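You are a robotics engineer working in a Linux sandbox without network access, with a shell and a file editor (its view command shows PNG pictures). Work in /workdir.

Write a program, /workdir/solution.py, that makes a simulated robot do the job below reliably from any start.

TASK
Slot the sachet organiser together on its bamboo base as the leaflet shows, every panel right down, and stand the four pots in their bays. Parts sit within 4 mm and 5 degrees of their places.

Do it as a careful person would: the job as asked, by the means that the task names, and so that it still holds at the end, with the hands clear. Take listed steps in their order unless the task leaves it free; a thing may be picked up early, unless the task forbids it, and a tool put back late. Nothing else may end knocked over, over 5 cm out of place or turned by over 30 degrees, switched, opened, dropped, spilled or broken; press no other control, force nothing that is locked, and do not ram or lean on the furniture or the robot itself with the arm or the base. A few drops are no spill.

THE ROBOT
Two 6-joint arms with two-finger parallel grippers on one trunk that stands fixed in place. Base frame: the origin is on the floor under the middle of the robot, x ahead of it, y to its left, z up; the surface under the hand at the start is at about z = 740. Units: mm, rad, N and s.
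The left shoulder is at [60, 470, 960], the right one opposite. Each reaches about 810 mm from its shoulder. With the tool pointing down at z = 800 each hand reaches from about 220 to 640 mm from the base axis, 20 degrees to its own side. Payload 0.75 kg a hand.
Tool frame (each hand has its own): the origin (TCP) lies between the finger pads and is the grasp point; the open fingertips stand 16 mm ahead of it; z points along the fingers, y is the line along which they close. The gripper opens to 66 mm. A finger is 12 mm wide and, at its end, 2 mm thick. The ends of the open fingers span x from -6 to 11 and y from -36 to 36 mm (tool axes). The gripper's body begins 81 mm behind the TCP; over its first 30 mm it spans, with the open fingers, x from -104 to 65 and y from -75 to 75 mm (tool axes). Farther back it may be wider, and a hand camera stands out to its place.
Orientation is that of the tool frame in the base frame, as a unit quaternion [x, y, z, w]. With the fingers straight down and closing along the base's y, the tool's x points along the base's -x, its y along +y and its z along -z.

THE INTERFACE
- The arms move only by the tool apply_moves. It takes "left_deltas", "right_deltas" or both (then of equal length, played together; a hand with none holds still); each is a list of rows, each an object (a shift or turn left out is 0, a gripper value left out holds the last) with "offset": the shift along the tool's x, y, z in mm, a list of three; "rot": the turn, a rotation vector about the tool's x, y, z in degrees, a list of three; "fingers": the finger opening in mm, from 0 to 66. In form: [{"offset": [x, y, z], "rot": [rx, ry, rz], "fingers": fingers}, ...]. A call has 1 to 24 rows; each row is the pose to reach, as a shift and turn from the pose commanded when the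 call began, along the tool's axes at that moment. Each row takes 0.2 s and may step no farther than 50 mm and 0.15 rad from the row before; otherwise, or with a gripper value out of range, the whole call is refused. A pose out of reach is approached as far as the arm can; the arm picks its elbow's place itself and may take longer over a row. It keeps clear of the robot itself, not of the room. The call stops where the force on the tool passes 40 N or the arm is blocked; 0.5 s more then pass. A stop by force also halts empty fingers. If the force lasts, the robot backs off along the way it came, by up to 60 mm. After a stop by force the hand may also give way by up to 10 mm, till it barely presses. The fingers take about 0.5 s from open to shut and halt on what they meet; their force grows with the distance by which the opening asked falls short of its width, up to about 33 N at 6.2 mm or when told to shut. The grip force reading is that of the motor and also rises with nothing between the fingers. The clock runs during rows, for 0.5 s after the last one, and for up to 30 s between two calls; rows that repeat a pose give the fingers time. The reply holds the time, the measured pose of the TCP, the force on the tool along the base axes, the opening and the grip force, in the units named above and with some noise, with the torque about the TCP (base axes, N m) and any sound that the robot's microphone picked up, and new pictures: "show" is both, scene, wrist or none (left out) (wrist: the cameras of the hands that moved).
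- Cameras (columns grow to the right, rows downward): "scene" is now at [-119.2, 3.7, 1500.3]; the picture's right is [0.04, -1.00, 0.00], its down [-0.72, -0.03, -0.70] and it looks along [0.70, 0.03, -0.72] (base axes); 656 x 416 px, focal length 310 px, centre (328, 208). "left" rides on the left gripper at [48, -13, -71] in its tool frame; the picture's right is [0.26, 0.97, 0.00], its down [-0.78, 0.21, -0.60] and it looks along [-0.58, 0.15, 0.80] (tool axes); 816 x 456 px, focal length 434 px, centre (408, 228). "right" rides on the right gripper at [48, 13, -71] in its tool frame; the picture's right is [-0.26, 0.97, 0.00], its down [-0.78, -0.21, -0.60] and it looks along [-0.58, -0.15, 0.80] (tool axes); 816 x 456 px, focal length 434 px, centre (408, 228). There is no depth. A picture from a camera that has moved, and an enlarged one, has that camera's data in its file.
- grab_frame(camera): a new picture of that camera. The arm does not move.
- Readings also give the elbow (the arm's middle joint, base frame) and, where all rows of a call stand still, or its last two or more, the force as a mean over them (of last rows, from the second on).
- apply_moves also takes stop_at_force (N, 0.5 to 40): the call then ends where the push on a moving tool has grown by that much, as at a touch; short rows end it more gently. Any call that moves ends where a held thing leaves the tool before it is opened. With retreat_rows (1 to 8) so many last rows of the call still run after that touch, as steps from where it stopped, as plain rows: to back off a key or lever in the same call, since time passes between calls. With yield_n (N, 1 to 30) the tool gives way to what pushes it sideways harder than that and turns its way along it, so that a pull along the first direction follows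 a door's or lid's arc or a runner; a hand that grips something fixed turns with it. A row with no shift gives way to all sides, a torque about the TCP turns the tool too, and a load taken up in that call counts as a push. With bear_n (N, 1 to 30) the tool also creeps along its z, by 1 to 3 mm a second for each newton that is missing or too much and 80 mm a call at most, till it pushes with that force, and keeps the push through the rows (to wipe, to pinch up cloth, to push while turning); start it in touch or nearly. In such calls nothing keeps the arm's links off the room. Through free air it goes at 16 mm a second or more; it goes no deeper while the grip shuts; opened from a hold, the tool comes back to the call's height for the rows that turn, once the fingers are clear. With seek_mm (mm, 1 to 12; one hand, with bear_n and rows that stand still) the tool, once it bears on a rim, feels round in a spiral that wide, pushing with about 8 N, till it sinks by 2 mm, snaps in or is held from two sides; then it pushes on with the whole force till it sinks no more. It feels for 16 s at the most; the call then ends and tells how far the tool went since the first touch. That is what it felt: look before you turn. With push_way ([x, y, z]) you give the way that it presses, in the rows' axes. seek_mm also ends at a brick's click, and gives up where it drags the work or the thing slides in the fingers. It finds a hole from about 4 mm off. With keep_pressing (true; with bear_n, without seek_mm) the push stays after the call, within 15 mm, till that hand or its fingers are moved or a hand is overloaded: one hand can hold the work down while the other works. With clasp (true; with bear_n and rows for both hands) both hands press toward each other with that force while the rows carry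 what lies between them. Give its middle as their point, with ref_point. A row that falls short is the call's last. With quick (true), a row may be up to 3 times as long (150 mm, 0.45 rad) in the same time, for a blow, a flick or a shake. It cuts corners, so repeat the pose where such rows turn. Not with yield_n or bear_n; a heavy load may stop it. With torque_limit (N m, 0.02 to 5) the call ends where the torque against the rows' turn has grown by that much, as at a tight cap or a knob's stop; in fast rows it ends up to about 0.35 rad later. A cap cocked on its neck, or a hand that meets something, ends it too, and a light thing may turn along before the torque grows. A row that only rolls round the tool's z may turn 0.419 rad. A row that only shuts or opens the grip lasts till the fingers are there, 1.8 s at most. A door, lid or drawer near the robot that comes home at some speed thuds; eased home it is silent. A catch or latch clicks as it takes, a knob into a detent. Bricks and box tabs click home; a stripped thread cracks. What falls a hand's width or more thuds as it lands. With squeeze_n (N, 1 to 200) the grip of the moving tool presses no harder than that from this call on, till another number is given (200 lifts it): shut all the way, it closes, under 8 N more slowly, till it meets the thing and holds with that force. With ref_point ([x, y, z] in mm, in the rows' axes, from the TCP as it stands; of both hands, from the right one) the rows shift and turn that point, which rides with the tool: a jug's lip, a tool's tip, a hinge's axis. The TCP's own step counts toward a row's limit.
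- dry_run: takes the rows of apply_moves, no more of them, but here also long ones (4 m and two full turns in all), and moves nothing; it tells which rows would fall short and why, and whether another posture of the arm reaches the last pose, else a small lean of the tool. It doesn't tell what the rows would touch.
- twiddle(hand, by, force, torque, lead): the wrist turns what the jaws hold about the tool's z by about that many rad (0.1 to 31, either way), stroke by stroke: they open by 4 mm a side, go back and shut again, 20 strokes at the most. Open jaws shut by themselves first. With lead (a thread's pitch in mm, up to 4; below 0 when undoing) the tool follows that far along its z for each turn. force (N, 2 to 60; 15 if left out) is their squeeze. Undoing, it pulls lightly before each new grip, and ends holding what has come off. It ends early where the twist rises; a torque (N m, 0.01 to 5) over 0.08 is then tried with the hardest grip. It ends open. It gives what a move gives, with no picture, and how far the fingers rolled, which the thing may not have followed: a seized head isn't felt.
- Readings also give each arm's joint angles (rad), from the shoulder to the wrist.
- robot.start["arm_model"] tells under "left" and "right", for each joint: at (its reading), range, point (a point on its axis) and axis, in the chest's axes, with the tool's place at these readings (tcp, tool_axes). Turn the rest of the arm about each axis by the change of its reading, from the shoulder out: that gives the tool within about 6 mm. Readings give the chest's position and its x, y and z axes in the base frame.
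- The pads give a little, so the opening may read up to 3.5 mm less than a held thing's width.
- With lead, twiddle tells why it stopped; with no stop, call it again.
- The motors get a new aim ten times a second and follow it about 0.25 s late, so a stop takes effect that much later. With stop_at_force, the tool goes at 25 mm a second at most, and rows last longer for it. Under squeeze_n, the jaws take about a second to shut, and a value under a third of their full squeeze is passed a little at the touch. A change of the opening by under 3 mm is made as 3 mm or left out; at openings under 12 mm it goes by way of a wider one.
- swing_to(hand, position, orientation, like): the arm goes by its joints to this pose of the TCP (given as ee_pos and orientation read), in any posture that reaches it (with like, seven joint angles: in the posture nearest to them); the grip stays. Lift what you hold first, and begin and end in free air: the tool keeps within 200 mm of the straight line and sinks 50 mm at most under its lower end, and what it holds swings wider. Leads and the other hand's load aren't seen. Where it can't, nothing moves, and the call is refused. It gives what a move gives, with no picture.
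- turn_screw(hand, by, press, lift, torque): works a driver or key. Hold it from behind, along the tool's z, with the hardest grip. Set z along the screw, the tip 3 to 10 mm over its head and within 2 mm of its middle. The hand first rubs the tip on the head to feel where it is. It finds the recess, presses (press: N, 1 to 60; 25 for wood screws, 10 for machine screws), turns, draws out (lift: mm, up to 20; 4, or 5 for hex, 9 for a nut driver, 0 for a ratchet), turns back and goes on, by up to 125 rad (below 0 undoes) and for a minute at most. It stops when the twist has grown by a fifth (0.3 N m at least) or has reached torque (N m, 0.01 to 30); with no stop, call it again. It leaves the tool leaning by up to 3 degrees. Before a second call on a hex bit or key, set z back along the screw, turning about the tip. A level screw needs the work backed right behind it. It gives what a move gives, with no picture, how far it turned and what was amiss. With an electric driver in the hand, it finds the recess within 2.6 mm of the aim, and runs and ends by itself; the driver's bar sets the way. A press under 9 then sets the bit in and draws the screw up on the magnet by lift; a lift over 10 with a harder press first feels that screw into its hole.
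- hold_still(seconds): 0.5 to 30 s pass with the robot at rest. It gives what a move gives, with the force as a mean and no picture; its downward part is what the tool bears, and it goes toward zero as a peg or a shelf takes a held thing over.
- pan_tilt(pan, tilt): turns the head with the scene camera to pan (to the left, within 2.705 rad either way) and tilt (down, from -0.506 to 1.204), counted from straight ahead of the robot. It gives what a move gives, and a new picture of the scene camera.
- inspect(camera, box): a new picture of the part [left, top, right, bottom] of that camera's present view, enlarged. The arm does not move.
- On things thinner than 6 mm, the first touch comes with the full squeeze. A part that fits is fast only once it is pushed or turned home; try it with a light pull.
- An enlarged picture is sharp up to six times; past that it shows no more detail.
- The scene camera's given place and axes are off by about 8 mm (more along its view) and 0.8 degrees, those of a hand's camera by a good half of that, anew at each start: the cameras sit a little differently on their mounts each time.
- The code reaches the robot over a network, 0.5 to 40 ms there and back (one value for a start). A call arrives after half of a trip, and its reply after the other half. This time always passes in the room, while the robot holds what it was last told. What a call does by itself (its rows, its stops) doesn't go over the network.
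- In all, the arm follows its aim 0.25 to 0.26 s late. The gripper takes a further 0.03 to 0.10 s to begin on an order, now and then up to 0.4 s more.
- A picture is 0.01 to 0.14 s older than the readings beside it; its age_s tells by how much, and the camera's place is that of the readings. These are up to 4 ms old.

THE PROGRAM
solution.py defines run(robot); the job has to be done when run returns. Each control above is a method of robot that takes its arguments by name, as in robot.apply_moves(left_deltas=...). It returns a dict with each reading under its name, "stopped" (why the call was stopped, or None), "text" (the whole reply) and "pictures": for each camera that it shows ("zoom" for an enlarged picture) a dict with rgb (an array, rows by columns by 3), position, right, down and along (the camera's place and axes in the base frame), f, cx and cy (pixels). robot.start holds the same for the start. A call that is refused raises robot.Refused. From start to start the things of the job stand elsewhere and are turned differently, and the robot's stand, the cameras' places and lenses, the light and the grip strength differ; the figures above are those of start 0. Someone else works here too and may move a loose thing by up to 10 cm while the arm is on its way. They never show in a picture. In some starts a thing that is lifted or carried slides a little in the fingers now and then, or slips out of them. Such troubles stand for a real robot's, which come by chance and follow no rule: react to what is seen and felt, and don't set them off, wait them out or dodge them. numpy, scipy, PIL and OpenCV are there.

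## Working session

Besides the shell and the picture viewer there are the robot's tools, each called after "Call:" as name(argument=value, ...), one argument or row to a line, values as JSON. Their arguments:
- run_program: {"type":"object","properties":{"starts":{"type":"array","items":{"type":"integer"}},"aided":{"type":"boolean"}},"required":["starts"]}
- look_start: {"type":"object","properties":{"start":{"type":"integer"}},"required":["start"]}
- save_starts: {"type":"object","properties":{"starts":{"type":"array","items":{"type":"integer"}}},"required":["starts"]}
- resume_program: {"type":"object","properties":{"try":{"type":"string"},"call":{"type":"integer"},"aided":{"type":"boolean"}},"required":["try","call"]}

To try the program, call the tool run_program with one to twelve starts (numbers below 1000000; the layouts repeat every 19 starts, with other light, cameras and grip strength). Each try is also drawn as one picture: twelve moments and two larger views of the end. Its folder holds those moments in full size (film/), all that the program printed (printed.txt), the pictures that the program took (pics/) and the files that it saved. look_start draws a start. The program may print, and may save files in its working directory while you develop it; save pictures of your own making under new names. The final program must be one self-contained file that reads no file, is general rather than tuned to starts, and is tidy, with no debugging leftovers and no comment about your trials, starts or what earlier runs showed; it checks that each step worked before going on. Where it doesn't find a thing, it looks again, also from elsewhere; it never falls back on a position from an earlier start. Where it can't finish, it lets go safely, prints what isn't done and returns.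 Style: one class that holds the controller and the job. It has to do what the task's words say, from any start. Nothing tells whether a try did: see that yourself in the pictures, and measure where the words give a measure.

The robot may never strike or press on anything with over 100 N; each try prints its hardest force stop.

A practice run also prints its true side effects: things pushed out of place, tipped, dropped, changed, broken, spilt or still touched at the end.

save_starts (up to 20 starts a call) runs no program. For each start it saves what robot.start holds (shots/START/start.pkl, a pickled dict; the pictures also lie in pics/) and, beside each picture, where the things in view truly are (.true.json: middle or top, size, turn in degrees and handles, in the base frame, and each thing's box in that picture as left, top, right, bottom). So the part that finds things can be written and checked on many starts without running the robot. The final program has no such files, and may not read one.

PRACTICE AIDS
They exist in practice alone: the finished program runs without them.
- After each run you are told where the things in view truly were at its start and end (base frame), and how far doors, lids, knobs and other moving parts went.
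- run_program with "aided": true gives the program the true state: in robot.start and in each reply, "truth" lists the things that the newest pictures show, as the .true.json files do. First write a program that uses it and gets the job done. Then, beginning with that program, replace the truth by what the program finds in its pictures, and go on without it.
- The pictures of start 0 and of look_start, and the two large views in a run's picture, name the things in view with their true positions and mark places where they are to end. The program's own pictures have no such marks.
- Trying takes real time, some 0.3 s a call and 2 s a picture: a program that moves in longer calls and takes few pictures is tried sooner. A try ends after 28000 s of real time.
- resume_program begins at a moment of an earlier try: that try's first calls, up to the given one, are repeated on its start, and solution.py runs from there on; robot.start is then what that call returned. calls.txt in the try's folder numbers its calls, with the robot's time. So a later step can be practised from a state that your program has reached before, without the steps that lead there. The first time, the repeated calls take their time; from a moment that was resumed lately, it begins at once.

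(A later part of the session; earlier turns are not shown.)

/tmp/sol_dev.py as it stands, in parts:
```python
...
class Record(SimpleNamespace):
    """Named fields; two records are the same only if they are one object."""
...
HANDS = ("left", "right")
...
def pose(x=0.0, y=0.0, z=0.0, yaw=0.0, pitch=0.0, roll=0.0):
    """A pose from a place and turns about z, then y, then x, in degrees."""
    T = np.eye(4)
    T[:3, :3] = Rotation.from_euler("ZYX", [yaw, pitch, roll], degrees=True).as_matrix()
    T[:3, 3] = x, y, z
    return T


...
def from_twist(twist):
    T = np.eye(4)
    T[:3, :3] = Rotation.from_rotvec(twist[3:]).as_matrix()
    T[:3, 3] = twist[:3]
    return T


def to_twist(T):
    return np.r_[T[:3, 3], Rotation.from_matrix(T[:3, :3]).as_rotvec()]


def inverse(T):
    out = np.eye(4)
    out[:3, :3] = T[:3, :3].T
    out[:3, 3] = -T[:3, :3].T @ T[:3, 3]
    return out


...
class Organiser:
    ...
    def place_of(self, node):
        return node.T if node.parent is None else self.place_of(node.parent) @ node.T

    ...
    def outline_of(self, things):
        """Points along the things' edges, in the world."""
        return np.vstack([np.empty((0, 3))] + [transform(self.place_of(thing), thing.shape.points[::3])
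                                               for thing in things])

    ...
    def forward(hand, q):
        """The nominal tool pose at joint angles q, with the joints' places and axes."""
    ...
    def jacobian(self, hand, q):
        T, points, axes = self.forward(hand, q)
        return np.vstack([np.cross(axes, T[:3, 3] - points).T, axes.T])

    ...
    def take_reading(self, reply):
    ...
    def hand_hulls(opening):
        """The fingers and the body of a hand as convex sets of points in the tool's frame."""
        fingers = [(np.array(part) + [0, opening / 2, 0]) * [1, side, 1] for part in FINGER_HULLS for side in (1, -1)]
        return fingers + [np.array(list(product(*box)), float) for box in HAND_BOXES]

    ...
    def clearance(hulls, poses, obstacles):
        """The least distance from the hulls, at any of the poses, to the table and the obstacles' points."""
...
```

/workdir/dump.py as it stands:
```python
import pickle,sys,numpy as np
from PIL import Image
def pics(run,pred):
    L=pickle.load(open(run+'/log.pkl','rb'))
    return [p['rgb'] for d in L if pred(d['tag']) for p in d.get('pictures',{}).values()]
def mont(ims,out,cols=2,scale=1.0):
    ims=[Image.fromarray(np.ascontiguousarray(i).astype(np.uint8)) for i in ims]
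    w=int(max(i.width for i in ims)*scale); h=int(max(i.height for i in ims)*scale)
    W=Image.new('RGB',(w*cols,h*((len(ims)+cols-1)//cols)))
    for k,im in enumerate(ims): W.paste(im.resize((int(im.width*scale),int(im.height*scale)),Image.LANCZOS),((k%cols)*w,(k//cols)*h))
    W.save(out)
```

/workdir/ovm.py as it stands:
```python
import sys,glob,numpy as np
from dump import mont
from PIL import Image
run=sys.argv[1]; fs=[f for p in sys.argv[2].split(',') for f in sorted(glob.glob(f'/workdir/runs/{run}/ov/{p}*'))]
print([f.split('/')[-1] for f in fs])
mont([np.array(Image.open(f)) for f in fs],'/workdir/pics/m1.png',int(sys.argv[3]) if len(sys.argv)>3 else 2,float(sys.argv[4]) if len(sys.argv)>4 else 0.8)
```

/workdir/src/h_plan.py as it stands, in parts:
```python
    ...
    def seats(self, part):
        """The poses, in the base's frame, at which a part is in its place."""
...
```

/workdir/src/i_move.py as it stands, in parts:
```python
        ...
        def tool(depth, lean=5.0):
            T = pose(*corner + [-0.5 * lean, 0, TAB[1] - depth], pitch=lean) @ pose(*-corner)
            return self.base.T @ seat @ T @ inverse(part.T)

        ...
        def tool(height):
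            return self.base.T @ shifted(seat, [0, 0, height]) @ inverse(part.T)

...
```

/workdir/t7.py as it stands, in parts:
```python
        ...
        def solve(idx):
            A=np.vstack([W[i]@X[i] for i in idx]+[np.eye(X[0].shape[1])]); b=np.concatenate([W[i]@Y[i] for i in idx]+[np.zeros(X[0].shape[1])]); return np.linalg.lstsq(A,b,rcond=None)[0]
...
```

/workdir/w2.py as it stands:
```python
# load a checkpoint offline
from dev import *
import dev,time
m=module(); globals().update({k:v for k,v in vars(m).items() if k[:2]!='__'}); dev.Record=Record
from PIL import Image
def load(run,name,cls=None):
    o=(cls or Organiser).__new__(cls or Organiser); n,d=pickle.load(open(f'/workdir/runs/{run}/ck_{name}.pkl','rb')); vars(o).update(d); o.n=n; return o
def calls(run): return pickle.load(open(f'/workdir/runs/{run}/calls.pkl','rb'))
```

View /workdir/pics/m1.png

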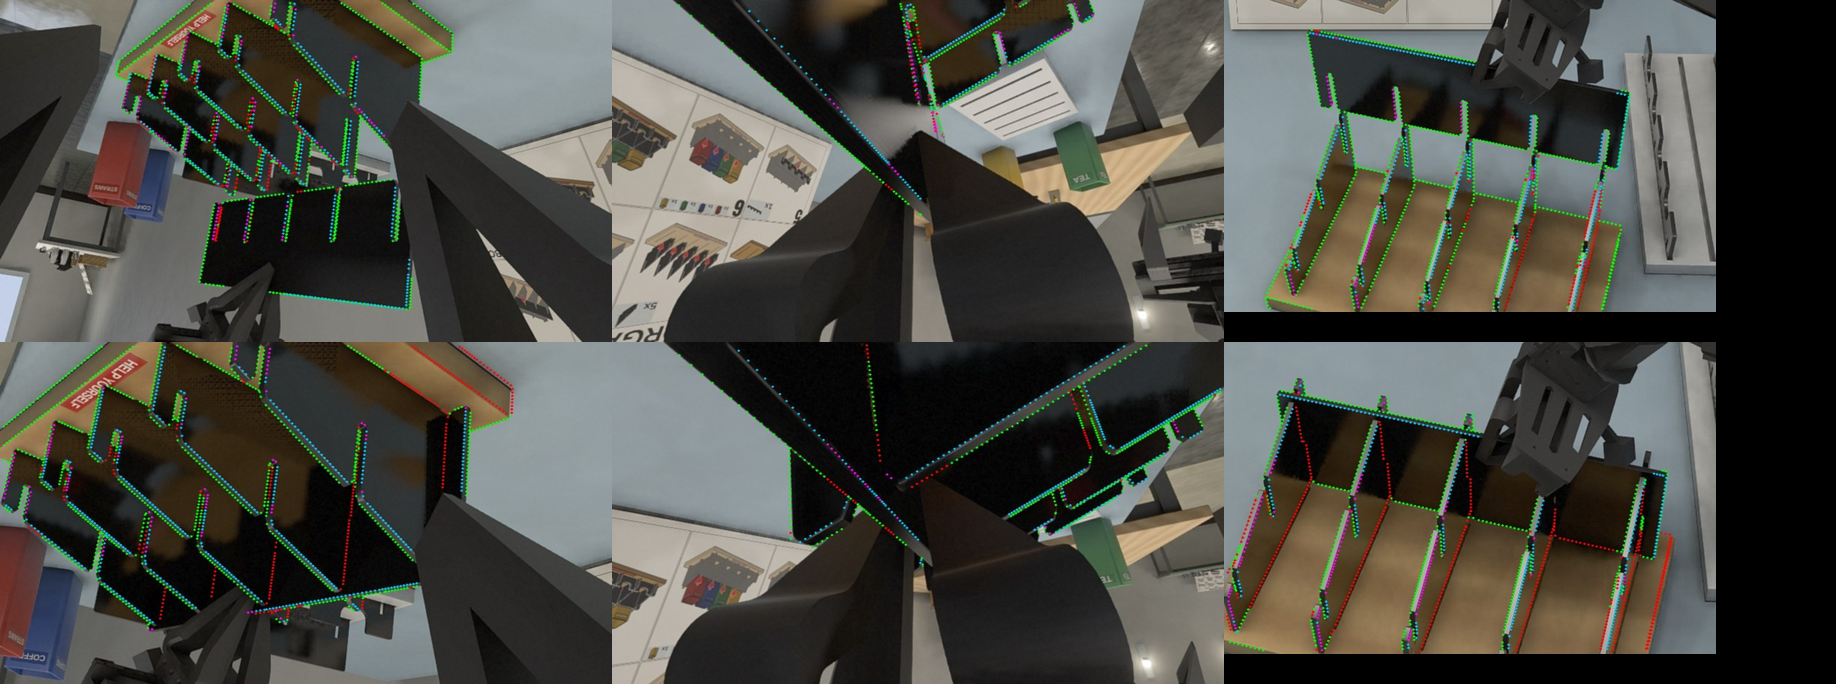

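```bash
cd /workdir; cat > t23.py <<'E'
from w2 import *
run,lo,hi=sys.argv[1],int(sys.argv[2]),int(sys.argv[3])
o=load(run,'end'); 
h=o.hands[sys.argv[4] if len(sys.argv)>4 else 'right']
part=h.held
seat=min(o.seats(part),key=lambda s:np.abs(to_twist(inverse(o.base.T@s)@o.place_of(part))[3:]).sum())
for n,k,kw,r in calls(run):
    if lo<=n<=hi and h.name+'_ee_pos' in r:
        o.take_reading(r)
        t=to_twist(inverse(o.base.T@seat)@o.place_of(part))*[1,1,1,57.3,57.3,57.3]
        print(n,k,len(kw.get(h.name+'_deltas',[])),'%.1f'%r['time_s'],t.round(2),r[h.name+'_contact_force'],r[h.name+'_ft_torque'],r[h.name+'_finger_gap'],(r.get('stopped') or '')[:30])
E
python3 t23.py 015_start1 343 362; python3 t23.py 015_start2 322 340; python3 t23.py 015_start3 293 313
```

```text
343 apply_moves 9 516.1 [-237.87 -107.47   25.56   -0.66    0.2   -89.62] [-0.4, -1.2, -5.7] [0.05, -0.04, 0.02] 3.2 
344 apply_moves 24 522.0 [-53.28 -19.03 122.71   2.71   7.21 -18.01] [-6.7, -7.9, -2.2] [-0.13, 0.04, -0.08] 3.2 
345 apply_moves 7 523.9 [ -0.86   0.82 106.71  -0.49   0.33  -0.15] [1.8, 1.8, 1.9] [-0.12, 0.03, -0.04] 3.2 
349 apply_moves 6 526.4 [-1.57  1.52 95.62 -0.24  0.49  0.13] [1.0, 2.2, 3.3] [-0.11, 0.07, -0.03] 3.2 
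350 apply_moves 3 527.5 [-2.54 -0.88 96.5   0.01  0.46 -0.16] [-6.5, -5.4, -3.1] [0.02, -0.13, -0.05] 3.2 
351 apply_moves 3 528.6 [-1.47  0.21 97.57  0.34  0.43 -0.05] [-7.9, -7.9, -1.9] [0.1, -0.03, -0.01] 3.2 
352 apply_moves 3 529.7 [-0.02 -1.2  98.94  0.01 -0.12 -0.33] [9.2, 9.0, -1.9] [-0.11, 0.04, -0.01] 3.2 
353 apply_moves 6 531.4 [ 0.31  0.2  96.17 -0.19 -0.1  -0.27] [4.5, 5.1, -0.1] [-0.06, 0.09, 0.02] 3.2 
354 apply_moves 3 532.5 [-0.72  1.83 97.28  0.07  0.25 -0.03] [-6.0, -5.1, -2.0] [0.03, -0.08, -0.02] 3.2 
355 apply_moves 3 533.7 [ 0.16  0.41 98.61 -0.27  0.12  0.06] [-7.4, -7.7, -1.6] [0.08, 0.02, -0.08] 3.2 
356 apply_moves 3 534.8 [-1.36 -0.02 98.36 -0.04  0.32 -0.02] [-6.9, -5.5, -1.4] [-0.02, -0.1, -0.01] 3.2 
357 apply_moves 3 535.9 [-0.26  0.85 98.82  0.26  0.06 -0.14] [-2.5, -3.3, -0.8] [-0.16, 0.02, 0.03] 3.2 
358 apply_moves 6 537.6 [-0.22  0.97 97.12  0.42  0.15 -0.18] [-8.4, -7.4, -1.2] [-0.05, -0.09, 0.0] 3.2 
359 apply_moves 6 539.4 [-0.28  0.57 97.59  0.31  0.17 -0.14] [-1.9, -1.0, -3.1] [0.04, -0.07, 0.01] 3.2 
360 apply_moves 24 544.7 [ 10.6  -14.82  51.42  -0.92  -3.7   -1.13] [-10.2, -16.7, 28.0] [-0.21, 0.48, 0.16] 4.0 
361 apply_moves 4 546.0 [ 14.59 -12.3   46.73  -0.79  -4.33  -1.13] [4.4, 4.9, 0.2] [0.18, 0.08, 0.08] 3.6 stopped in row 4 (right hand):
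362 swing_to 0 546.7 [ 14.36 -11.01  46.56  -0.72  -4.22  -1.  ] [-1.3, -1.1, 0.2] [-0.19, 0.24, 0.21] 3.6 
322 apply_moves 24 497.7 [-16.64  -1.46 128.61   0.19   1.21  -3.49] [-7.8, -9.4, -2.7] [-0.03, -0.07, -0.06] 3.5 
323 apply_moves 3 498.8 [ -2.02   0.77 106.9   -0.27  -0.08  -0.02] [1.4, 1.2, 1.7] [-0.1, 0.07, 0.0] 3.5 
327 apply_moves 6 501.2 [-4.13  2.3  93.19  0.31  0.77  0.01] [-1.7, -2.2, -0.2] [-0.01, 0.04, 0.0] 3.5 
328 apply_moves 3 502.4 [-3.76  1.34 95.21  0.25  0.7  -0.24] [-0.6, -1.0, -2.1] [-0.1, 0.09, 0.04] 3.5 
329 apply_moves 3 503.5 [-3.53  1.11 95.61  0.22  0.66 -0.24] [-5.4, -5.0, -3.1] [0.0, -0.06, -0.07] 3.5 
330 apply_moves 6 505.2 [-3.36  1.02 96.41  0.2   0.63 -0.21] [-4.8, -5.1, -2.4] [0.06, -0.03, -0.06] 3.5 
331 apply_moves 3 506.3 [-3.72 -1.21 94.7  -0.24  0.66 -0.41] [8.6, 8.3, -1.8] [-0.03, 0.07, 0.09] 3.5 
332 apply_moves 3 507.4 [-2.75  2.05 95.72  0.5   0.4  -0.39] [4.1, 4.2, -4.1] [0.0, -0.14, 0.01] 3.5 
333 apply_moves 6 509.1 [-1.44  0.31 99.25  0.4   0.01 -0.49] [-3.9, -4.0, -3.7] [0.07, -0.01, 0.02] 3.5 
334 apply_moves 6 510.8 [-1.75 -0.51 98.09  0.19  0.11 -0.5 ] [4.1, 2.9, 0.2] [0.02, -0.03, 0.01] 3.5 
335 apply_moves 6 512.5 [-2.91  0.04 97.04  0.26  0.32 -0.39] [7.1, 9.3, 0.3] [-0.09, 0.07, 0.04] 3.5 
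336 apply_moves 24 517.8 [-2.54  0.11  6.1   0.12  0.29 -0.29] [-1.5, -0.9, 2.4] [-0.1, 0.06, 0.03] 3.5 
337 apply_moves 4 519.1 [-1.33 -0.67 -0.66  0.13 -0.11 -0.19] [-0.7, -2.9, 7.1] [-0.34, 0.21, 0.1] 3.5 
293 apply_moves 24 478.9 [-39.12   0.6  117.05   2.02   5.11 -10.07] [-7.2, -6.9, -3.4] [-0.04, -0.03, -0.07] 3.4 
294 apply_moves 5 480.6 [ -4.67   2.54 102.22   0.1    0.87  -0.09] [-8.4, -7.4, -1.5] [-0.17, 0.01, -0.03] 3.4 
298 apply_moves 6 483.1 [-5.7   0.76 91.23  0.15  1.05  0.17] [0.6, 0.7, 1.4] [-0.18, 0.03, 0.04] 3.4 
299 apply_moves 3 484.3 [-5.07  1.4  91.83  0.24  0.89  0.23] [-0.1, -0.4, -4.9] [-0.07, -0.08, 0.03] 3.4 
300 apply_moves 3 485.4 [-4.75 -0.56 96.09 -0.41  0.91  0.48] [1.1, 0.4, -2.9] [-0.06, 0.06, 0.04] 3.4 
301 apply_moves 3 486.6 [-3.76  0.06 94.01 -0.19  0.67  0.3 ] [5.8, 5.5, -0.1] [-0.14, 0.02, 0.16] 3.4 
302 apply_moves 3 487.7 [-3.09  2.34 94.85  0.56  0.46  0.02] [6.6, 5.8, -1.8] [-0.11, -0.16, 0.03] 3.4 
303 apply_moves 6 489.5 [-1.57  1.67 96.17  0.42  0.14 -0.01] [-0.2, 0.1, -1.5] [-0.18, 0.02, -0.02] 3.4 
304 apply_moves 6 491.2 [-1.58  1.76 96.24  0.52  0.09 -0.06] [6.4, 6.4, -1.5] [-0.13, -0.06, -0.14] 3.4 
305 apply_moves 3 492.4 [-4.69  0.91 92.08  0.22  0.71 -0.13] [8.8, 9.2, -2.0] [-0.18, 0.02, -0.05] 3.4 
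306 apply_moves 3 493.5 [-3.74  1.67 95.33  0.34  0.49  0.04] [-3.6, -4.1, -1.0] [-0.2, 0.08, -0.02] 3.4 
307 apply_moves 3 494.7 [-3.52  1.68 95.47  0.29  0.47  0.09] [-6.4, -6.9, -2.3] [-0.14, 0.01, -0.06] 3.4 
308 apply_moves 6 496.4 [-1.83  1.07 99.74  0.11  0.23  0.36] [-3.7, -3.4, -2.0] [-0.11, -0.01, 0.0] 3.4 
309 apply_moves 24 501.8 [-1.93  0.82  6.64  0.07  0.52 -0.08] [-1.8, -1.3, 1.7] [-0.19, 0.04, -0.01] 3.4 
310 apply_moves 5 503.4 [-1.08 -0.7  -0.19 -0.02 -0.03 -0.19] [-2.8, -6.6, 8.8] [-0.3, 0.1, 0.07] 3.4 
```

```bash
cd /workdir; python3 - <<'E'
from w2 import *
o=load('015_start0','end'); h=o.right
for n,k,kw,r in calls('015_start0'):
    if 362<=n<=389 and 'right_ee_pos' in r:
        o.take_reading(r)
        tr=[ (t['name'][:14],t['centre'],t['yaw']) for t in r.get('truth',[]) if 'base' in t['name']]
        print(n,k,list(kw)[:1],len(kw.get('right_deltas',[])),'%.1f'%r['time_s'],h.tool.T[:3,3].round(1),r['right_contact_force'],r['right_finger_gap'],tr)
E
```

```text
363 apply_moves ['right_deltas'] 4 557.0 [330.   66.1 815.4] [2.2, 1.5, -2.9] 6.2 [('organiser base', [327.0, 84.0, 749.0], -92.0)]
364 apply_moves ['right_deltas'] 4 558.3 [330.5  66.4 815.7] [2.8, 5.4, -1.4] 20.3 [('organiser base', [327.0, 84.0, 749.0], -92.0)]
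365 apply_moves ['right_deltas'] 10 560.8 [330.4  66.2 863.2] [1.1, -0.3, -3.5] 20.3 [('organiser base', [327.0, 84.0, 749.0], -92.0)]
367 apply_moves ['right_deltas'] 20 565.8 [ 415.1 -103.1  833.5] [-0.9, -0.2, 1.7] 66.0 [('organiser base', [327.0, 84.0, 749.0], -92.0)]
370 apply_moves ['right_deltas'] 4 567.3 [ 415.  -103.3  824.3] [0.5, 0.3, 2.2] 20.3 [('organiser base', [327.0, 84.0, 749.0], -92.0)]
371 apply_moves ['right_deltas'] 3 568.4 [ 414.  -103.8  822. ] [-1.5, -2.6, 1.5] 20.3 [('organiser base', [327.0, 84.0, 749.0], -92.0)]
372 apply_moves ['right_deltas'] 10 570.9 [ 415.2 -103.2  782.1] [0.8, 0.5, 1.9] 20.3 [('organiser base', [327.0, 84.0, 749.0], -92.0)]
373 apply_moves ['right_deltas'] 3 572.0 [ 415.  -103.7  780.9] [-1.5, -2.1, 2.9] 20.3 [('organiser base', [327.0, 84.0, 749.0], -92.0)]
374 apply_moves ['right_deltas'] 3 573.1 [ 416.3 -103.5  781.1] [0.8, -0.3, 4.9] 20.3 [('organiser base', [327.0, 84.0, 749.0], -92.0)]
375 apply_moves ['right_deltas'] 3 574.2 [ 415.4 -104.2  781.4] [-3.5, -4.1, 3.9] 20.3 [('organiser base', [327.0, 84.0, 749.0], -92.0)]
376 apply_moves ['right_deltas'] 3 575.4 [ 416.1 -104.   781.6] [-3.8, -4.2, 5.1] 20.3 [('organiser base', [327.0, 84.0, 749.0], -92.0)]
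377 apply_moves ['right_deltas'] 3 576.5 [ 416.  -103.6  781.2] [-0.6, -1.0, 6.0] 20.3 [('organiser base', [327.0, 84.0, 749.0], -92.0)]
378 apply_moves ['right_deltas'] 6 578.2 [ 415.9 -103.3  780.9] [0.5, -0.5, 8.8] 20.3 [('organiser base', [327.0, 84.0, 749.0], -92.0)]
379 apply_moves ['right_deltas'] 6 579.9 [ 415.9 -103.2  780.9] [0.6, 1.2, 8.0] 20.3 [('organiser base', [327.0, 84.0, 749.0], -92.0)]
380 apply_moves ['right_deltas'] 6 581.6 [ 415.  -103.5  780.8] [-1.6, -0.9, 8.5] 20.3 [('organiser base', [327.0, 84.0, 749.0], -92.0)]
381 apply_moves ['right_deltas'] 3 582.7 [ 415.6 -103.4  780.9] [1.0, 0.4, 9.6] 20.3 [('organiser base', [327.0, 84.0, 749.0], -92.0)]
382 apply_moves ['right_deltas'] 6 584.4 [ 415.7 -103.3  780.9] [2.1, 3.3, 11.6] 20.3 [('organiser base', [327.0, 84.0, 749.0], -92.0)]
383 apply_moves ['right_deltas'] 4 585.7 [ 415.5 -103.9  781. ] [-0.1, -0.4, 9.1] 3.1 [('organiser base', [327.0, 84.0, 749.0], -92.0)]
384 apply_moves ['right_deltas'] 9 588.1 [ 411.4 -108.7  807.8] [1.9, 0.6, -4.2] 3.1 [('organiser base', [327.0, 84.0, 749.0], -92.0)]
385 apply_moves ['right_deltas'] 24 593.8 [323.  24. 878.] [3.9, -13.3, 2.6] 3.4 [('organiser base', [284.0, 120.0, 749.0], -106.0)]
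386 apply_moves ['right_deltas'] 4 595.1 [324.8  32.3 868.1] [7.6, -15.5, 23.0] 3.9 [('organiser base', [280.0, 129.0, 749.0], -104.0)]
```

```bash
cd /workdir; cat > t24.py <<'E'
from w2 import *
def nominal_ik(o,h,T,q):
    q=q.copy()
    for _ in range(8):
        F=o.forward(h,q)[0]; e=np.r_[T[:3,3]-F[:3,3],Rotation.from_matrix(T[:3,:3]@F[:3,:3].T).as_rotvec()]
        q+=np.linalg.solve(o.jacobian(h,q),e)
    return q
def series(run,ck,name):
    o=load(run,ck); h=o.hands[name]; C=h.command; out=[]
    for n,k,kw,r in calls(run):
        if n<=o.n: continue
        rows=[]
        if k=='apply_moves' and name+'_deltas' in kw:
            Ts=[C@from_twist(np.r_[w['offset'],np.radians(w['rot'])]) for w in kw[name+'_deltas']]; C=Ts[-1]
        elif k=='swing_to' and kw['hand']==name:
            C=pose(*kw['position']); C[:3,:3]=Rotation.from_quat(kw['orientation']).as_matrix(); Ts=[C]
        else: Ts=[]
        if name+'_ee_pos' in r:
            o.take_reading(r)
            out.append(Record(n=n,t=r['time_s'],q=h.q.copy(),cmd=nominal_ik(o,h,C,h.q),rows=len(Ts),Ts=Ts,gap=h.gap,F=r[name+'_contact_force'],r=r))
    return o,h,out
if __name__=='__main__':
    run,ck,name,lo,hi=sys.argv[1:6]
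    o,h,S=series(run,ck,name)
    for a,b in zip(S,S[1:]):
        if int(lo)<=b.n<=int(hi) and b.rows:
            f=lambda v:' '.join('%6.1f'%(1e3*x) for x in v)
            print(b.n,'%2d'%b.rows,'dcmd',f(b.cmd-a.cmd),'| dq',f(b.q-a.q),'| cmd-q',f(b.cmd-b.q),'%.0f'%b.gap)
    print(b.q)
E
python3 t24.py 015_start2 p4 right 314 340;  python3 t24.py 015_start3 p4 right 290 312
```

```text
315 13 dcmd -513.6  856.5 -921.8 -285.6  287.4  622.5 | dq -507.9  850.2 -921.5 -293.9  286.2  627.0 | cmd-q   -4.6   -4.7   -6.4    2.5   -0.7   -4.9 66
318  4 dcmd    6.6   16.3    2.7  -18.5  -13.3   22.2 | dq    0.0   23.5    0.9  -15.1  -10.8   17.0 | cmd-q    1.9  -11.9   -4.6   -0.9   -3.2    0.3 20
319  9 dcmd    3.3   78.1   22.8  -97.0  -78.1  116.2 | dq    1.2   70.8   25.3  -99.8  -82.0  117.0 | cmd-q    4.0   -4.6   -7.1    2.0    0.7   -0.5 20
320  4 dcmd   -0.3   -3.3   -1.0   -5.3   -0.9    4.5 | dq    0.6    1.6   -0.2   -7.2    1.2   11.0 | cmd-q    3.1   -9.5   -7.9    3.9   -1.5   -7.0 4
321  9 dcmd   -0.1  -97.1  -34.2  102.0   78.0 -124.6 | dq   -0.3  -70.2  -15.2  103.4   72.2 -119.0 | cmd-q    3.3  -36.4  -26.9    2.6    4.3  -12.6 4
322 24 dcmd  133.9  142.6 -598.3  969.8  369.2 -1694.9 | dq  134.3  114.2 -593.9  963.9  366.1 -1704.0 | cmd-q    2.9   -8.1  -31.4    8.5    7.5   -3.4 4
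323  3 dcmd    5.8   55.9   -1.2   46.4  -44.9  -84.2 | dq    3.2   53.9  -14.5   52.1  -40.0  -92.0 | cmd-q    5.6   -6.1  -18.1    2.8    2.7    4.4 4
327  6 dcmd   -5.0   10.1   16.0    3.2  -12.9   -7.8 | dq    0.0   15.6   11.2    4.0   -8.0   -5.0 | cmd-q    0.6  -11.6  -13.3    2.0   -2.2    1.6 4
328  3 dcmd   -4.6  -18.0  -16.8   -3.3    3.5    9.0 | dq   -0.1   -0.4   -5.6   -4.0    2.7    7.0 | cmd-q   -3.8  -29.2  -24.6    2.7   -1.4    3.6 4
329  3 dcmd    2.7    9.2   -4.1   -2.0    1.3   -4.3 | dq   -0.1    0.2   -1.5   -0.1    0.4   -0.0 | cmd-q   -1.0  -20.3  -27.2    0.8   -0.4   -0.7 4
330  6 dcmd   -0.0   -0.3   -2.3   -0.0    0.2   -0.0 | dq   -0.2   -0.1   -2.2   -0.0    1.8    0.0 | cmd-q   -0.8  -20.5  -27.2    0.7   -2.1   -0.7 4
331  3 dcmd    1.7  -16.9   18.3   -0.0   -7.4    0.0 | dq    0.1   -0.2    5.9   -7.1  -10.2    1.0 | cmd-q    0.8  -37.2  -14.8    7.8    0.7   -1.7 4
332  3 dcmd   -4.9   -5.9    1.1   10.9   -0.2    0.5 | dq   -0.2   -0.9    0.2   13.9    4.1   -1.0 | cmd-q   -4.0  -42.2  -13.9    4.8   -3.6   -0.2 4
333  6 dcmd   -3.1   15.6  -15.8   -1.3    2.1   -0.5 | dq   -2.1   -0.6   -7.7    1.9    1.6    0.0 | cmd-q   -5.0  -26.0  -22.0    1.7   -3.1   -0.7 4
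334  6 dcmd    1.3    6.7   15.5    0.9    0.8    0.0 | dq    0.3    0.9    1.4   -3.9   -2.8    0.0 | cmd-q   -4.0  -20.2   -8.0    6.5    0.5   -0.7 4
335  6 dcmd    3.5  -16.2    3.8   -1.9   -1.4    0.0 | dq   -0.2   -0.8    3.4    0.0    1.8   -2.0 | cmd-q   -0.3  -35.6   -7.6    4.5   -2.7    1.3 4
336 24 dcmd    4.5  122.5  129.4   88.5 -210.3 -129.7 | dq    2.7   96.8  131.8   84.2 -211.1 -126.0 | cmd-q    1.5   -9.8  -10.0    8.8   -1.9   -2.4 4
337  4 dcmd    0.6   17.3    8.8   13.1  -23.5  -17.2 | dq   -2.0   11.8    4.5   18.9  -17.7  -22.0 | cmd-q    4.1   -4.3   -5.8    3.1   -7.6    2.4 4
[ 0.81  0.84  1.1   0.56  0.67 -0.78]
290  3 dcmd    0.8   -1.3   -4.9    8.3   -0.0    0.5 | dq    0.3    0.4   -0.3   10.0   -0.3   -1.0 | cmd-q   -1.5  -12.1   -7.6   -0.9   -1.0   -1.8 20
291  4 dcmd    0.1   -0.5   -0.3    0.7   -0.2   -0.5 | dq    0.2    0.1    0.9   -5.1   -2.6    5.0 | cmd-q   -1.6  -12.7   -8.9    5.0    1.4   -7.3 3
292  9 dcmd    0.9  -97.7  -29.2  103.0   74.4 -132.0 | dq   -0.3  -74.7  -17.5  108.0   72.2 -131.0 | cmd-q   -0.3  -35.7  -20.6   -0.0    3.6   -8.3 3
293 24 dcmd  -78.5  181.8 -677.4 1102.2  419.2 -2001.3 | dq  -71.3  155.3 -672.7 1090.8  417.5 -2004.0 | cmd-q   -7.5   -9.2  -25.3   11.4    5.3   -5.6 3
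294  5 dcmd   -9.4  125.1 -128.8  121.2   -1.9 -232.8 | dq  -11.3  125.7 -129.6  124.3    7.1 -230.0 | cmd-q   -5.6   -9.8  -24.5    8.4   -3.7   -8.4 3
298  6 dcmd   -4.4   12.3   26.6    7.7  -13.9  -14.3 | dq   -4.0   14.2    8.8    7.0  -14.3  -19.0 | cmd-q   -5.9  -11.8   -6.7    9.0   -3.4   -3.7 3
299  3 dcmd    6.5  -22.9  -15.0   -0.0    2.2    1.4 | dq   -0.0   -0.3    0.3    3.9   -0.0   -2.0 | cmd-q    0.6  -34.4  -22.0    5.1   -1.2   -0.3 3
300  3 dcmd    5.4   -1.4   -4.2   -4.6   -0.0   -1.0 | dq    0.5   -0.9  -12.8   -8.7    6.7    0.0 | cmd-q    5.4  -34.9  -13.3    9.2   -7.8   -1.3 3
301  3 dcmd   -4.9    3.9   18.9   11.7   -5.4    0.0 | dq    0.3    0.3    9.1    7.1  -10.0   -2.0 | cmd-q    0.2  -31.3   -3.5   13.8   -3.3    0.7 3
302  3 dcmd    0.2  -12.1    0.8    3.5    0.1   10.6 | dq   -0.3   -0.8    1.0    8.8    4.2    7.0 | cmd-q    0.7  -42.5   -3.6    8.5   -7.4    4.3 3
303  6 dcmd   -2.5   20.3  -16.6   -1.1    2.1   -4.5 | dq    0.2    0.3   -1.3    3.2   -4.4   -2.0 | cmd-q   -2.1  -22.6  -18.9    4.1   -0.9    1.8 3
304  6 dcmd   -2.8  -17.4   18.5    1.6   -2.2   -1.0 | dq   -0.5   -0.2    0.8    1.9   -0.1    0.0 | cmd-q   -4.3  -39.8   -1.2    3.9   -3.0    0.8 3
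305  3 dcmd    5.4   -2.7   -2.7   -8.1   -0.1    0.0 | dq    0.3   -2.7   11.9  -11.1   -5.8   -0.0 | cmd-q    0.8  -39.8  -15.8    6.9    2.7    0.8 3
306  3 dcmd    2.8   26.7  -20.5   -0.1    7.3   -0.0 | dq   -0.4   -0.2   -8.0    3.8    8.0   -0.0 | cmd-q    4.0  -12.9  -28.2    3.1    2.1    0.8 3
307  3 dcmd   -1.6    1.3   -1.7    1.9   -1.9   -0.0 | dq    0.2    0.1   -0.4    0.1   -0.4   -1.0 | cmd-q    2.2  -11.7  -29.5    4.9    0.6    1.8 3
308  6 dcmd   -0.2   -1.0   -1.9    0.0   -0.2   -0.5 | dq   -0.1    3.3  -17.8    0.1   10.5    0.0 | cmd-q    2.1  -16.0  -13.6    4.8  -10.1    1.3 3
309 24 dcmd    3.7   94.2  147.8   80.2 -195.9 -135.5 | dq    3.7   89.6  145.8   73.0 -208.0 -128.0 | cmd-q    2.0  -11.4  -11.7   12.0    2.0   -6.2 3
310  5 dcmd    0.7   22.3   12.0   15.4  -29.1  -22.7 | dq   -2.8   10.3   10.7   20.9  -23.1  -24.0 | cmd-q    5.5    0.6  -10.3    6.5   -4.0   -4.8 3
[ 0.79  0.87  1.06  0.61  0.81 -1.14]
```

```bash
cd /workdir; cat > t25.py <<'E'
from t24 import *
D=[]
for s in range(4):
  for name in HANDS:
    o,h,S=series('015_start%d'%s,'prepared',name)
    for a,b in zip(S,S[1:]):
        if b.rows>=5 and not b.r.get('stopped'):
            qs=[nominal_ik(o,h,T,b.q) for T in b.Ts[-5:]]
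            T,P,A=o.forward(h,b.q)
            pts=[P[2],P[4],T[:3,3],T[:3,3]+100*T[:3,0]]
            lev=np.array([[np.cross(A[j],p-P[j])[2] for p in pts] for j in range(6)])
            D.append(dict(s=s,h=name,n=b.n,rows=b.rows,d4=qs[-1]-qs[0],d1=qs[-1]-qs[-2],dq=b.q-a.q,e=b.cmd-b.q,lev=lev,gap=b.gap,z=T[2,3],F=b.F,q=b.q))
pickle.dump(D,open('/tmp/D.pkl','wb')); print(len(D))
E
python3 t25.py; cat > t26.py <<'E'
import pickle,numpy as np
import matplotlib; matplotlib.use('Agg'); import matplotlib.pyplot as plt
D=pickle.load(open('/tmp/D.pkl','rb'))
fig,ax=plt.subplots(2,6,figsize=(20,9))
for r,hn in enumerate(('left','right')):
  for j in range(6):
    for s in range(4):
        d=[x for x in D if x['h']==hn and x['s']==s and abs(x['d4'][j])>0.012 and abs(x['dq'][j])>0.015 and x['d1'][j]*x['d4'][j]>0]
        for sg,mk in((1,'^'),(-1,'v')):
            e=[x for x in d if np.sign(x['d4'][j])==sg]
            X=[x['lev'][j][2] if j in(1,2,3,4) else (x['lev'][j][3] if j==5 else x['q'][0]) for x in e]
            ax[r,j].scatter(X,[1e3*x['e'][j] for x in e],marker=mk,c=['rgbk'[s]]*len(e),s=25 if sg>0 else 8)
    ax[r,j].grid(); ax[r,j].set_title('%s j%d'%(hn,j))
plt.tight_layout(); plt.savefig('pics/m1.png',dpi=80)
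E
python3 t26.py
```

```text
429Traceback (most recent call last):
  File "/workdir/t26.py", line 2, in <module>
    import matplotlib; matplotlib.use('Agg'); import matplotlib.pyplot as plt
    ^^^^^^^^^^^^^^^^^
ModuleNotFoundError: No module named 'matplotlib'
```

View /workdir/pics/m1.png

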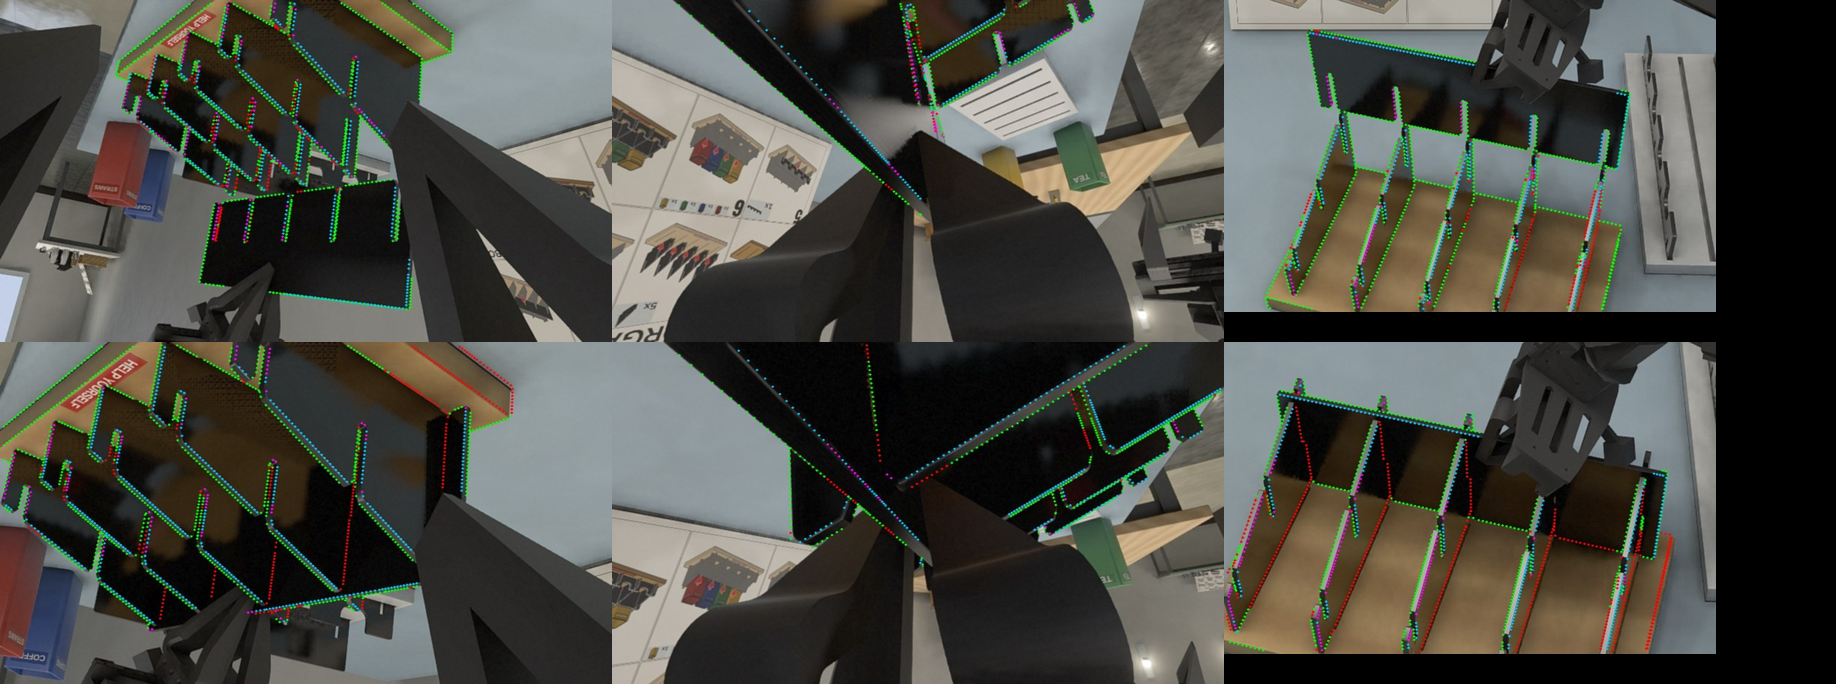

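```bash
cd /workdir; cat > plot.py <<'E'
import numpy as np,cv2
COL=[(220,0,0),(0,150,0),(0,0,255),(0,0,0),(200,120,0),(160,0,160),(0,160,160),(120,120,120)]
def panel(series,title,W=300,H=300,xr=None,yr=None):
    im=np.full((H,W,3),255,np.uint8)
    X=np.concatenate([s[0] for s in series]+[[]]); Y=np.concatenate([s[1] for s in series]+[[]])
    if not len(X): return im
    x0,x1=xr or (X.min(),X.max()+1e-6); y0,y1=yr or (Y.min(),Y.max()+1e-6)
    P=lambda x,y:(int(30+(x-x0)/(x1-x0)*(W-40)),int(H-20-(y-y0)/(y1-y0)*(H-40)))
    def ticks(a,b):
        st=10**np.floor(np.log10((b-a)/2)); st*= 1 if (b-a)/st<7 else 2 if (b-a)/st<13 else 5
        return np.arange(np.ceil(a/st)*st,b,st)
    for t in ticks(y0,y1): cv2.line(im,P(x0,t),P(x1,t),(225,)*3); cv2.putText(im,'%g'%round(t,3),(0,P(x0,t)[1]+4),0,.35,(0,0,0))
    for t in ticks(x0,x1): cv2.line(im,P(t,y0),P(t,y1),(225,)*3); cv2.putText(im,'%g'%round(t,3),(P(t,y0)[0]-8,H-5),0,.35,(0,0,0))
    for x,y,c,m in series:
        for a,b in zip(x,y): cv2.circle(im,P(a,b),3,COL[c%8],-1 if m else 1,cv2.LINE_AA)
    cv2.putText(im,title,(40,12),0,.45,(0,0,0)); return im
def save(rows): cv2.imwrite('/workdir/pics/m1.png',np.vstack([np.hstack(r) for r in rows])[...,::-1])
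E
cat > t26.py <<'E'
import pickle,numpy as np
from plot import *
D=pickle.load(open('/tmp/D.pkl','rb')); rows=[]
for hn in ('left','right'):
  row=[]
  for j in range(6):
    ser=[]
    for s in range(4):
        d=[x for x in D if x['h']==hn and x['s']==s and abs(x['d4'][j])>0.012 and abs(x['dq'][j])>0.015 and x['d1'][j]*x['d4'][j]>0]
        for sg in(1,-1):
            e=[x for x in d if np.sign(x['d4'][j])==sg]
            ser.append(([x['lev'][j][2] if j in(1,2,3,4) else (x['lev'][j][3] if j==5 else x['q'][0]) for x in e],[1e3*x['e'][j] for x in e],s,sg>0))
    row.append(panel(ser,'%s j%d'%(hn,j),310,400,yr=(-45,10) if j in(1,2) else (-20,20)))
  rows.append(row)
save(rows)
E
python3 t26.py
```

```text
(no output)
```

View /workdir/pics/m1.png

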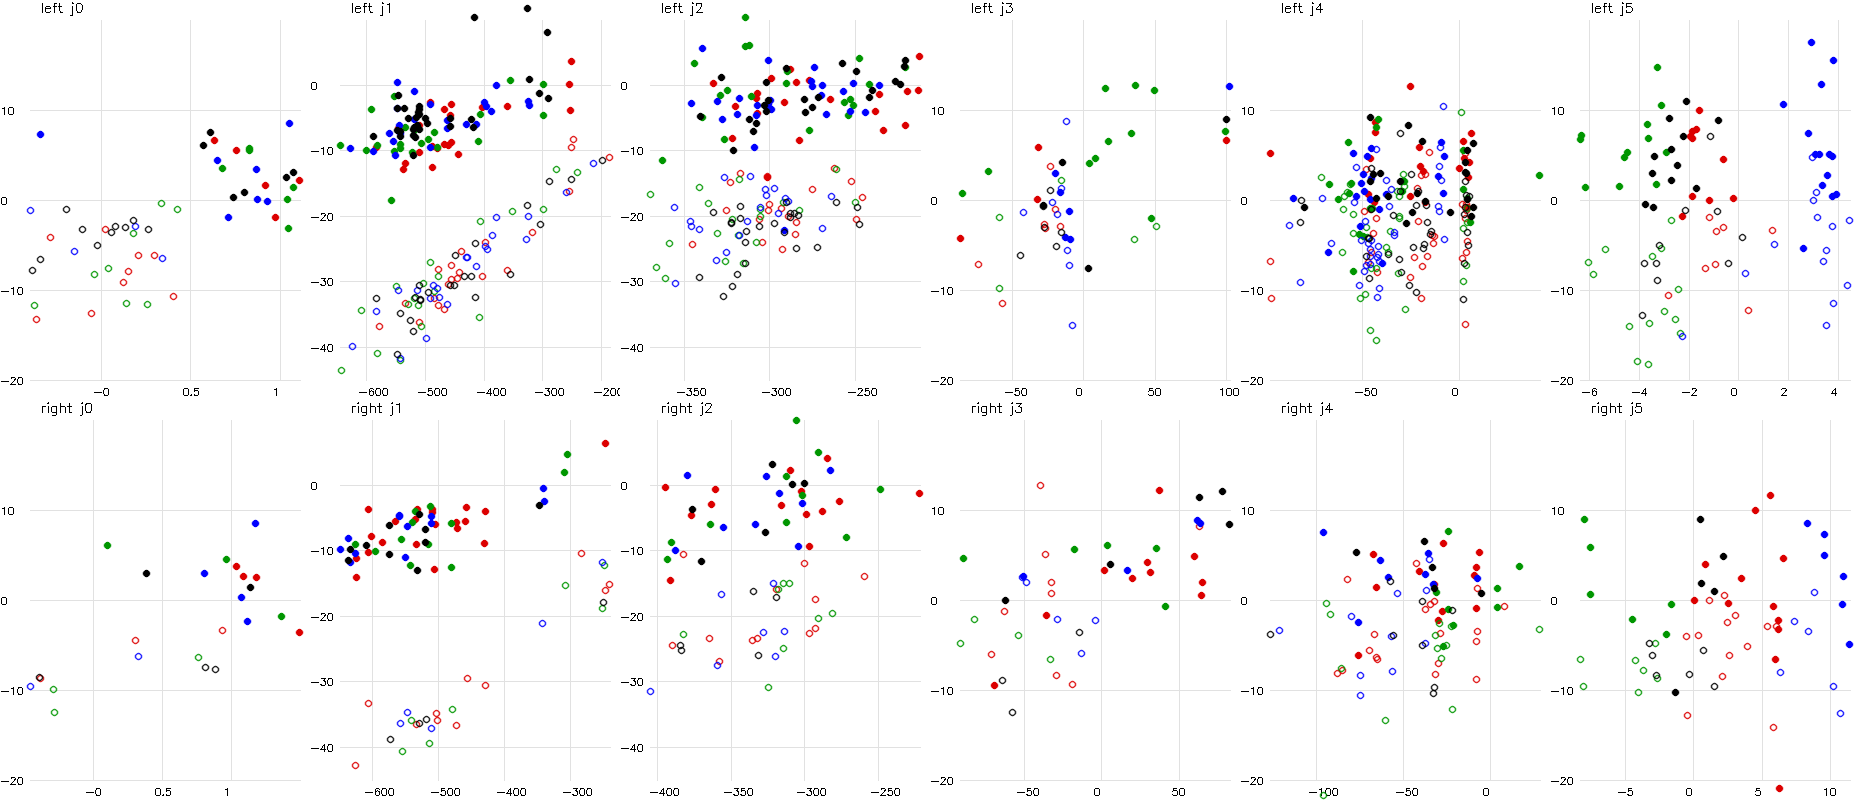

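```bash
cd /workdir; python3 t24.py 015_start0 p6 right 367 386; cat > t27.py <<'E'
from t24 import *
o=load('015_start0','p6'); h=o.right
for n,k,kw,r in calls('015_start0'):
    if n==382: o.take_reading(r)
T=h.tool.T; print(T)
hulls=o.hand_hulls(20)
for t in o.things:
    pts=o.outline_of([t]); c=[o.clearance([hl],[T],pts) for hl in hulls]
    if min(c)<20: print(t.name,np.round(c,1))
E
python3 t27.py; python3 ovm.py 015_start0 0369,0389 3 0.6
```

```text
370  4 dcmd    1.3   16.5    3.1   -5.1  -17.9    7.0 | dq   -0.2   16.3    6.2   -5.0  -20.3    9.0 | cmd-q   -5.3   -3.9   -7.6    0.6    1.9   -2.8 20
371  3 dcmd    0.5   -1.8    0.9    2.5   -3.1   -9.0 | dq   -0.1    3.7    1.1    3.9   -0.2   -9.0 | cmd-q   -4.7   -9.4   -7.8   -0.8   -1.1   -2.8 20
372 10 dcmd   -2.3   84.2   14.9  -30.8  -89.8   47.4 | dq   -2.1   78.4   12.7  -23.2  -90.6   33.0 | cmd-q   -4.9   -3.6   -5.6   -8.3   -0.2   11.6 20
373  3 dcmd    5.9   -0.9   -0.3   -0.0   -1.0    0.0 | dq    0.3    2.2    0.5   -1.9    0.2    6.0 | cmd-q    0.7   -6.7   -6.4   -6.5   -1.4    5.6 20
374  3 dcmd   -0.4    2.0   -1.3   -2.8    0.1   -4.5 | dq   -0.2   -0.1    0.9   -8.1   -5.7    5.0 | cmd-q    0.5   -4.7   -8.6   -1.1    4.4   -3.8 20
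375  3 dcmd    3.2    2.4   -6.4    0.7    6.5    2.5 | dq    1.8    0.1   -1.9   -1.8   10.0    3.0 | cmd-q    1.9   -2.4  -13.1    1.4    1.0   -4.3 20
376  3 dcmd   -1.7    2.9    1.2   -0.9   -0.5  -11.1 | dq   -0.4    0.4   -1.1   -2.1   -1.1   -3.0 | cmd-q    0.6    0.2  -10.8    2.6    1.6  -12.4 20
377  3 dcmd   -2.4    1.9    4.9    7.4   -0.6    7.0 | dq   -1.2    0.7   -0.5    6.9   -1.9   -5.0 | cmd-q   -0.6    1.4   -5.4    3.1    3.0   -0.4 20
378  6 dcmd    1.7    1.2    5.4   -1.8   -1.0   -2.5 | dq   -0.4    0.2    0.8    2.0   -3.5    0.0 | cmd-q    1.5    2.4   -0.9   -0.6    5.6   -2.9 20
379  6 dcmd   -1.3   -3.3    3.2    1.0   -1.8    0.0 | dq    0.1    0.1   -0.2    0.0   -0.1   -0.0 | cmd-q    0.2   -1.0    2.4    0.3    3.9   -2.9 20
380  6 dcmd   -0.3    0.2    2.3    0.0   -0.1   -0.0 | dq   -0.1   -0.8    1.3    5.0    1.8   -0.0 | cmd-q   -0.1   -0.0    3.5   -4.7    2.0   -2.9 20
381  3 dcmd    2.3    6.1   -0.4   -7.0    0.9   -0.0 | dq    1.4   -0.0    0.5   -8.9   -1.7    3.0 | cmd-q    0.8    6.0    2.6   -2.8    4.7   -5.9 20
382  6 dcmd   -2.3    0.9    3.1    1.3   -0.9    1.5 | dq    0.1   -0.3    0.8   -1.1   -1.7   -0.0 | cmd-q   -1.6    7.2    4.9   -0.4    5.5   -4.4 20
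383  4 dcmd    0.3   -1.4   -1.1   -0.5   -0.8   -0.0 | dq   -0.4   -0.2   -0.0    0.9    3.1   -2.0 | cmd-q   -0.9    6.0    3.8   -1.8    1.6   -2.4 3
384  9 dcmd   -1.0  -96.8  -29.3   29.7   96.0  -43.8 | dq    0.2  -54.7   -8.8   28.0   91.3  -40.0 | cmd-q   -2.1  -36.0  -16.7   -0.2    6.2   -6.1 3
385 24 dcmd  279.5   75.1 -352.2  348.6  201.2 -1334.7 | dq  197.0   44.6 -345.3  314.3  210.6 -1328.0 | cmd-q   80.4   -5.5  -23.7   34.1   -3.1  -12.8 3
386  4 dcmd   22.0   49.8   33.8   30.6  -79.8 -113.5 | dq   -1.3   19.1    5.4   20.6  -57.7 -113.0 | cmd-q  103.7   25.2    4.7   44.1  -25.3  -13.4 4
[ 1.08  0.67  1.22  0.07  0.97 -0.33]
[[  -0.96   -0.      0.27  415.16]
 [  -0.      1.      0.01 -104.25]
 [  -0.27    0.01   -0.96  782.43]
 [   0.      0.      0.      1.  ]]
divider [16.6 25.6 12.1 40.   5.9 37.9 31.3 31.4]
wall holder [10.6 25.6 40.  40.  40.  40.  40.  40. ]
tall wall [ 7.7 25.6  0.7 40.   6.1 38.1 19.8 34. ]
notched wall [10.4  6.  20.1 20.3 40.  40.  36.3 40. ]
['0369_075_look_right.jpg', '0369_075_look_scene.jpg', '0389_076_look_left.jpg', '0389_076_look_right.jpg', '0389_076_look_scene.jpg']
```

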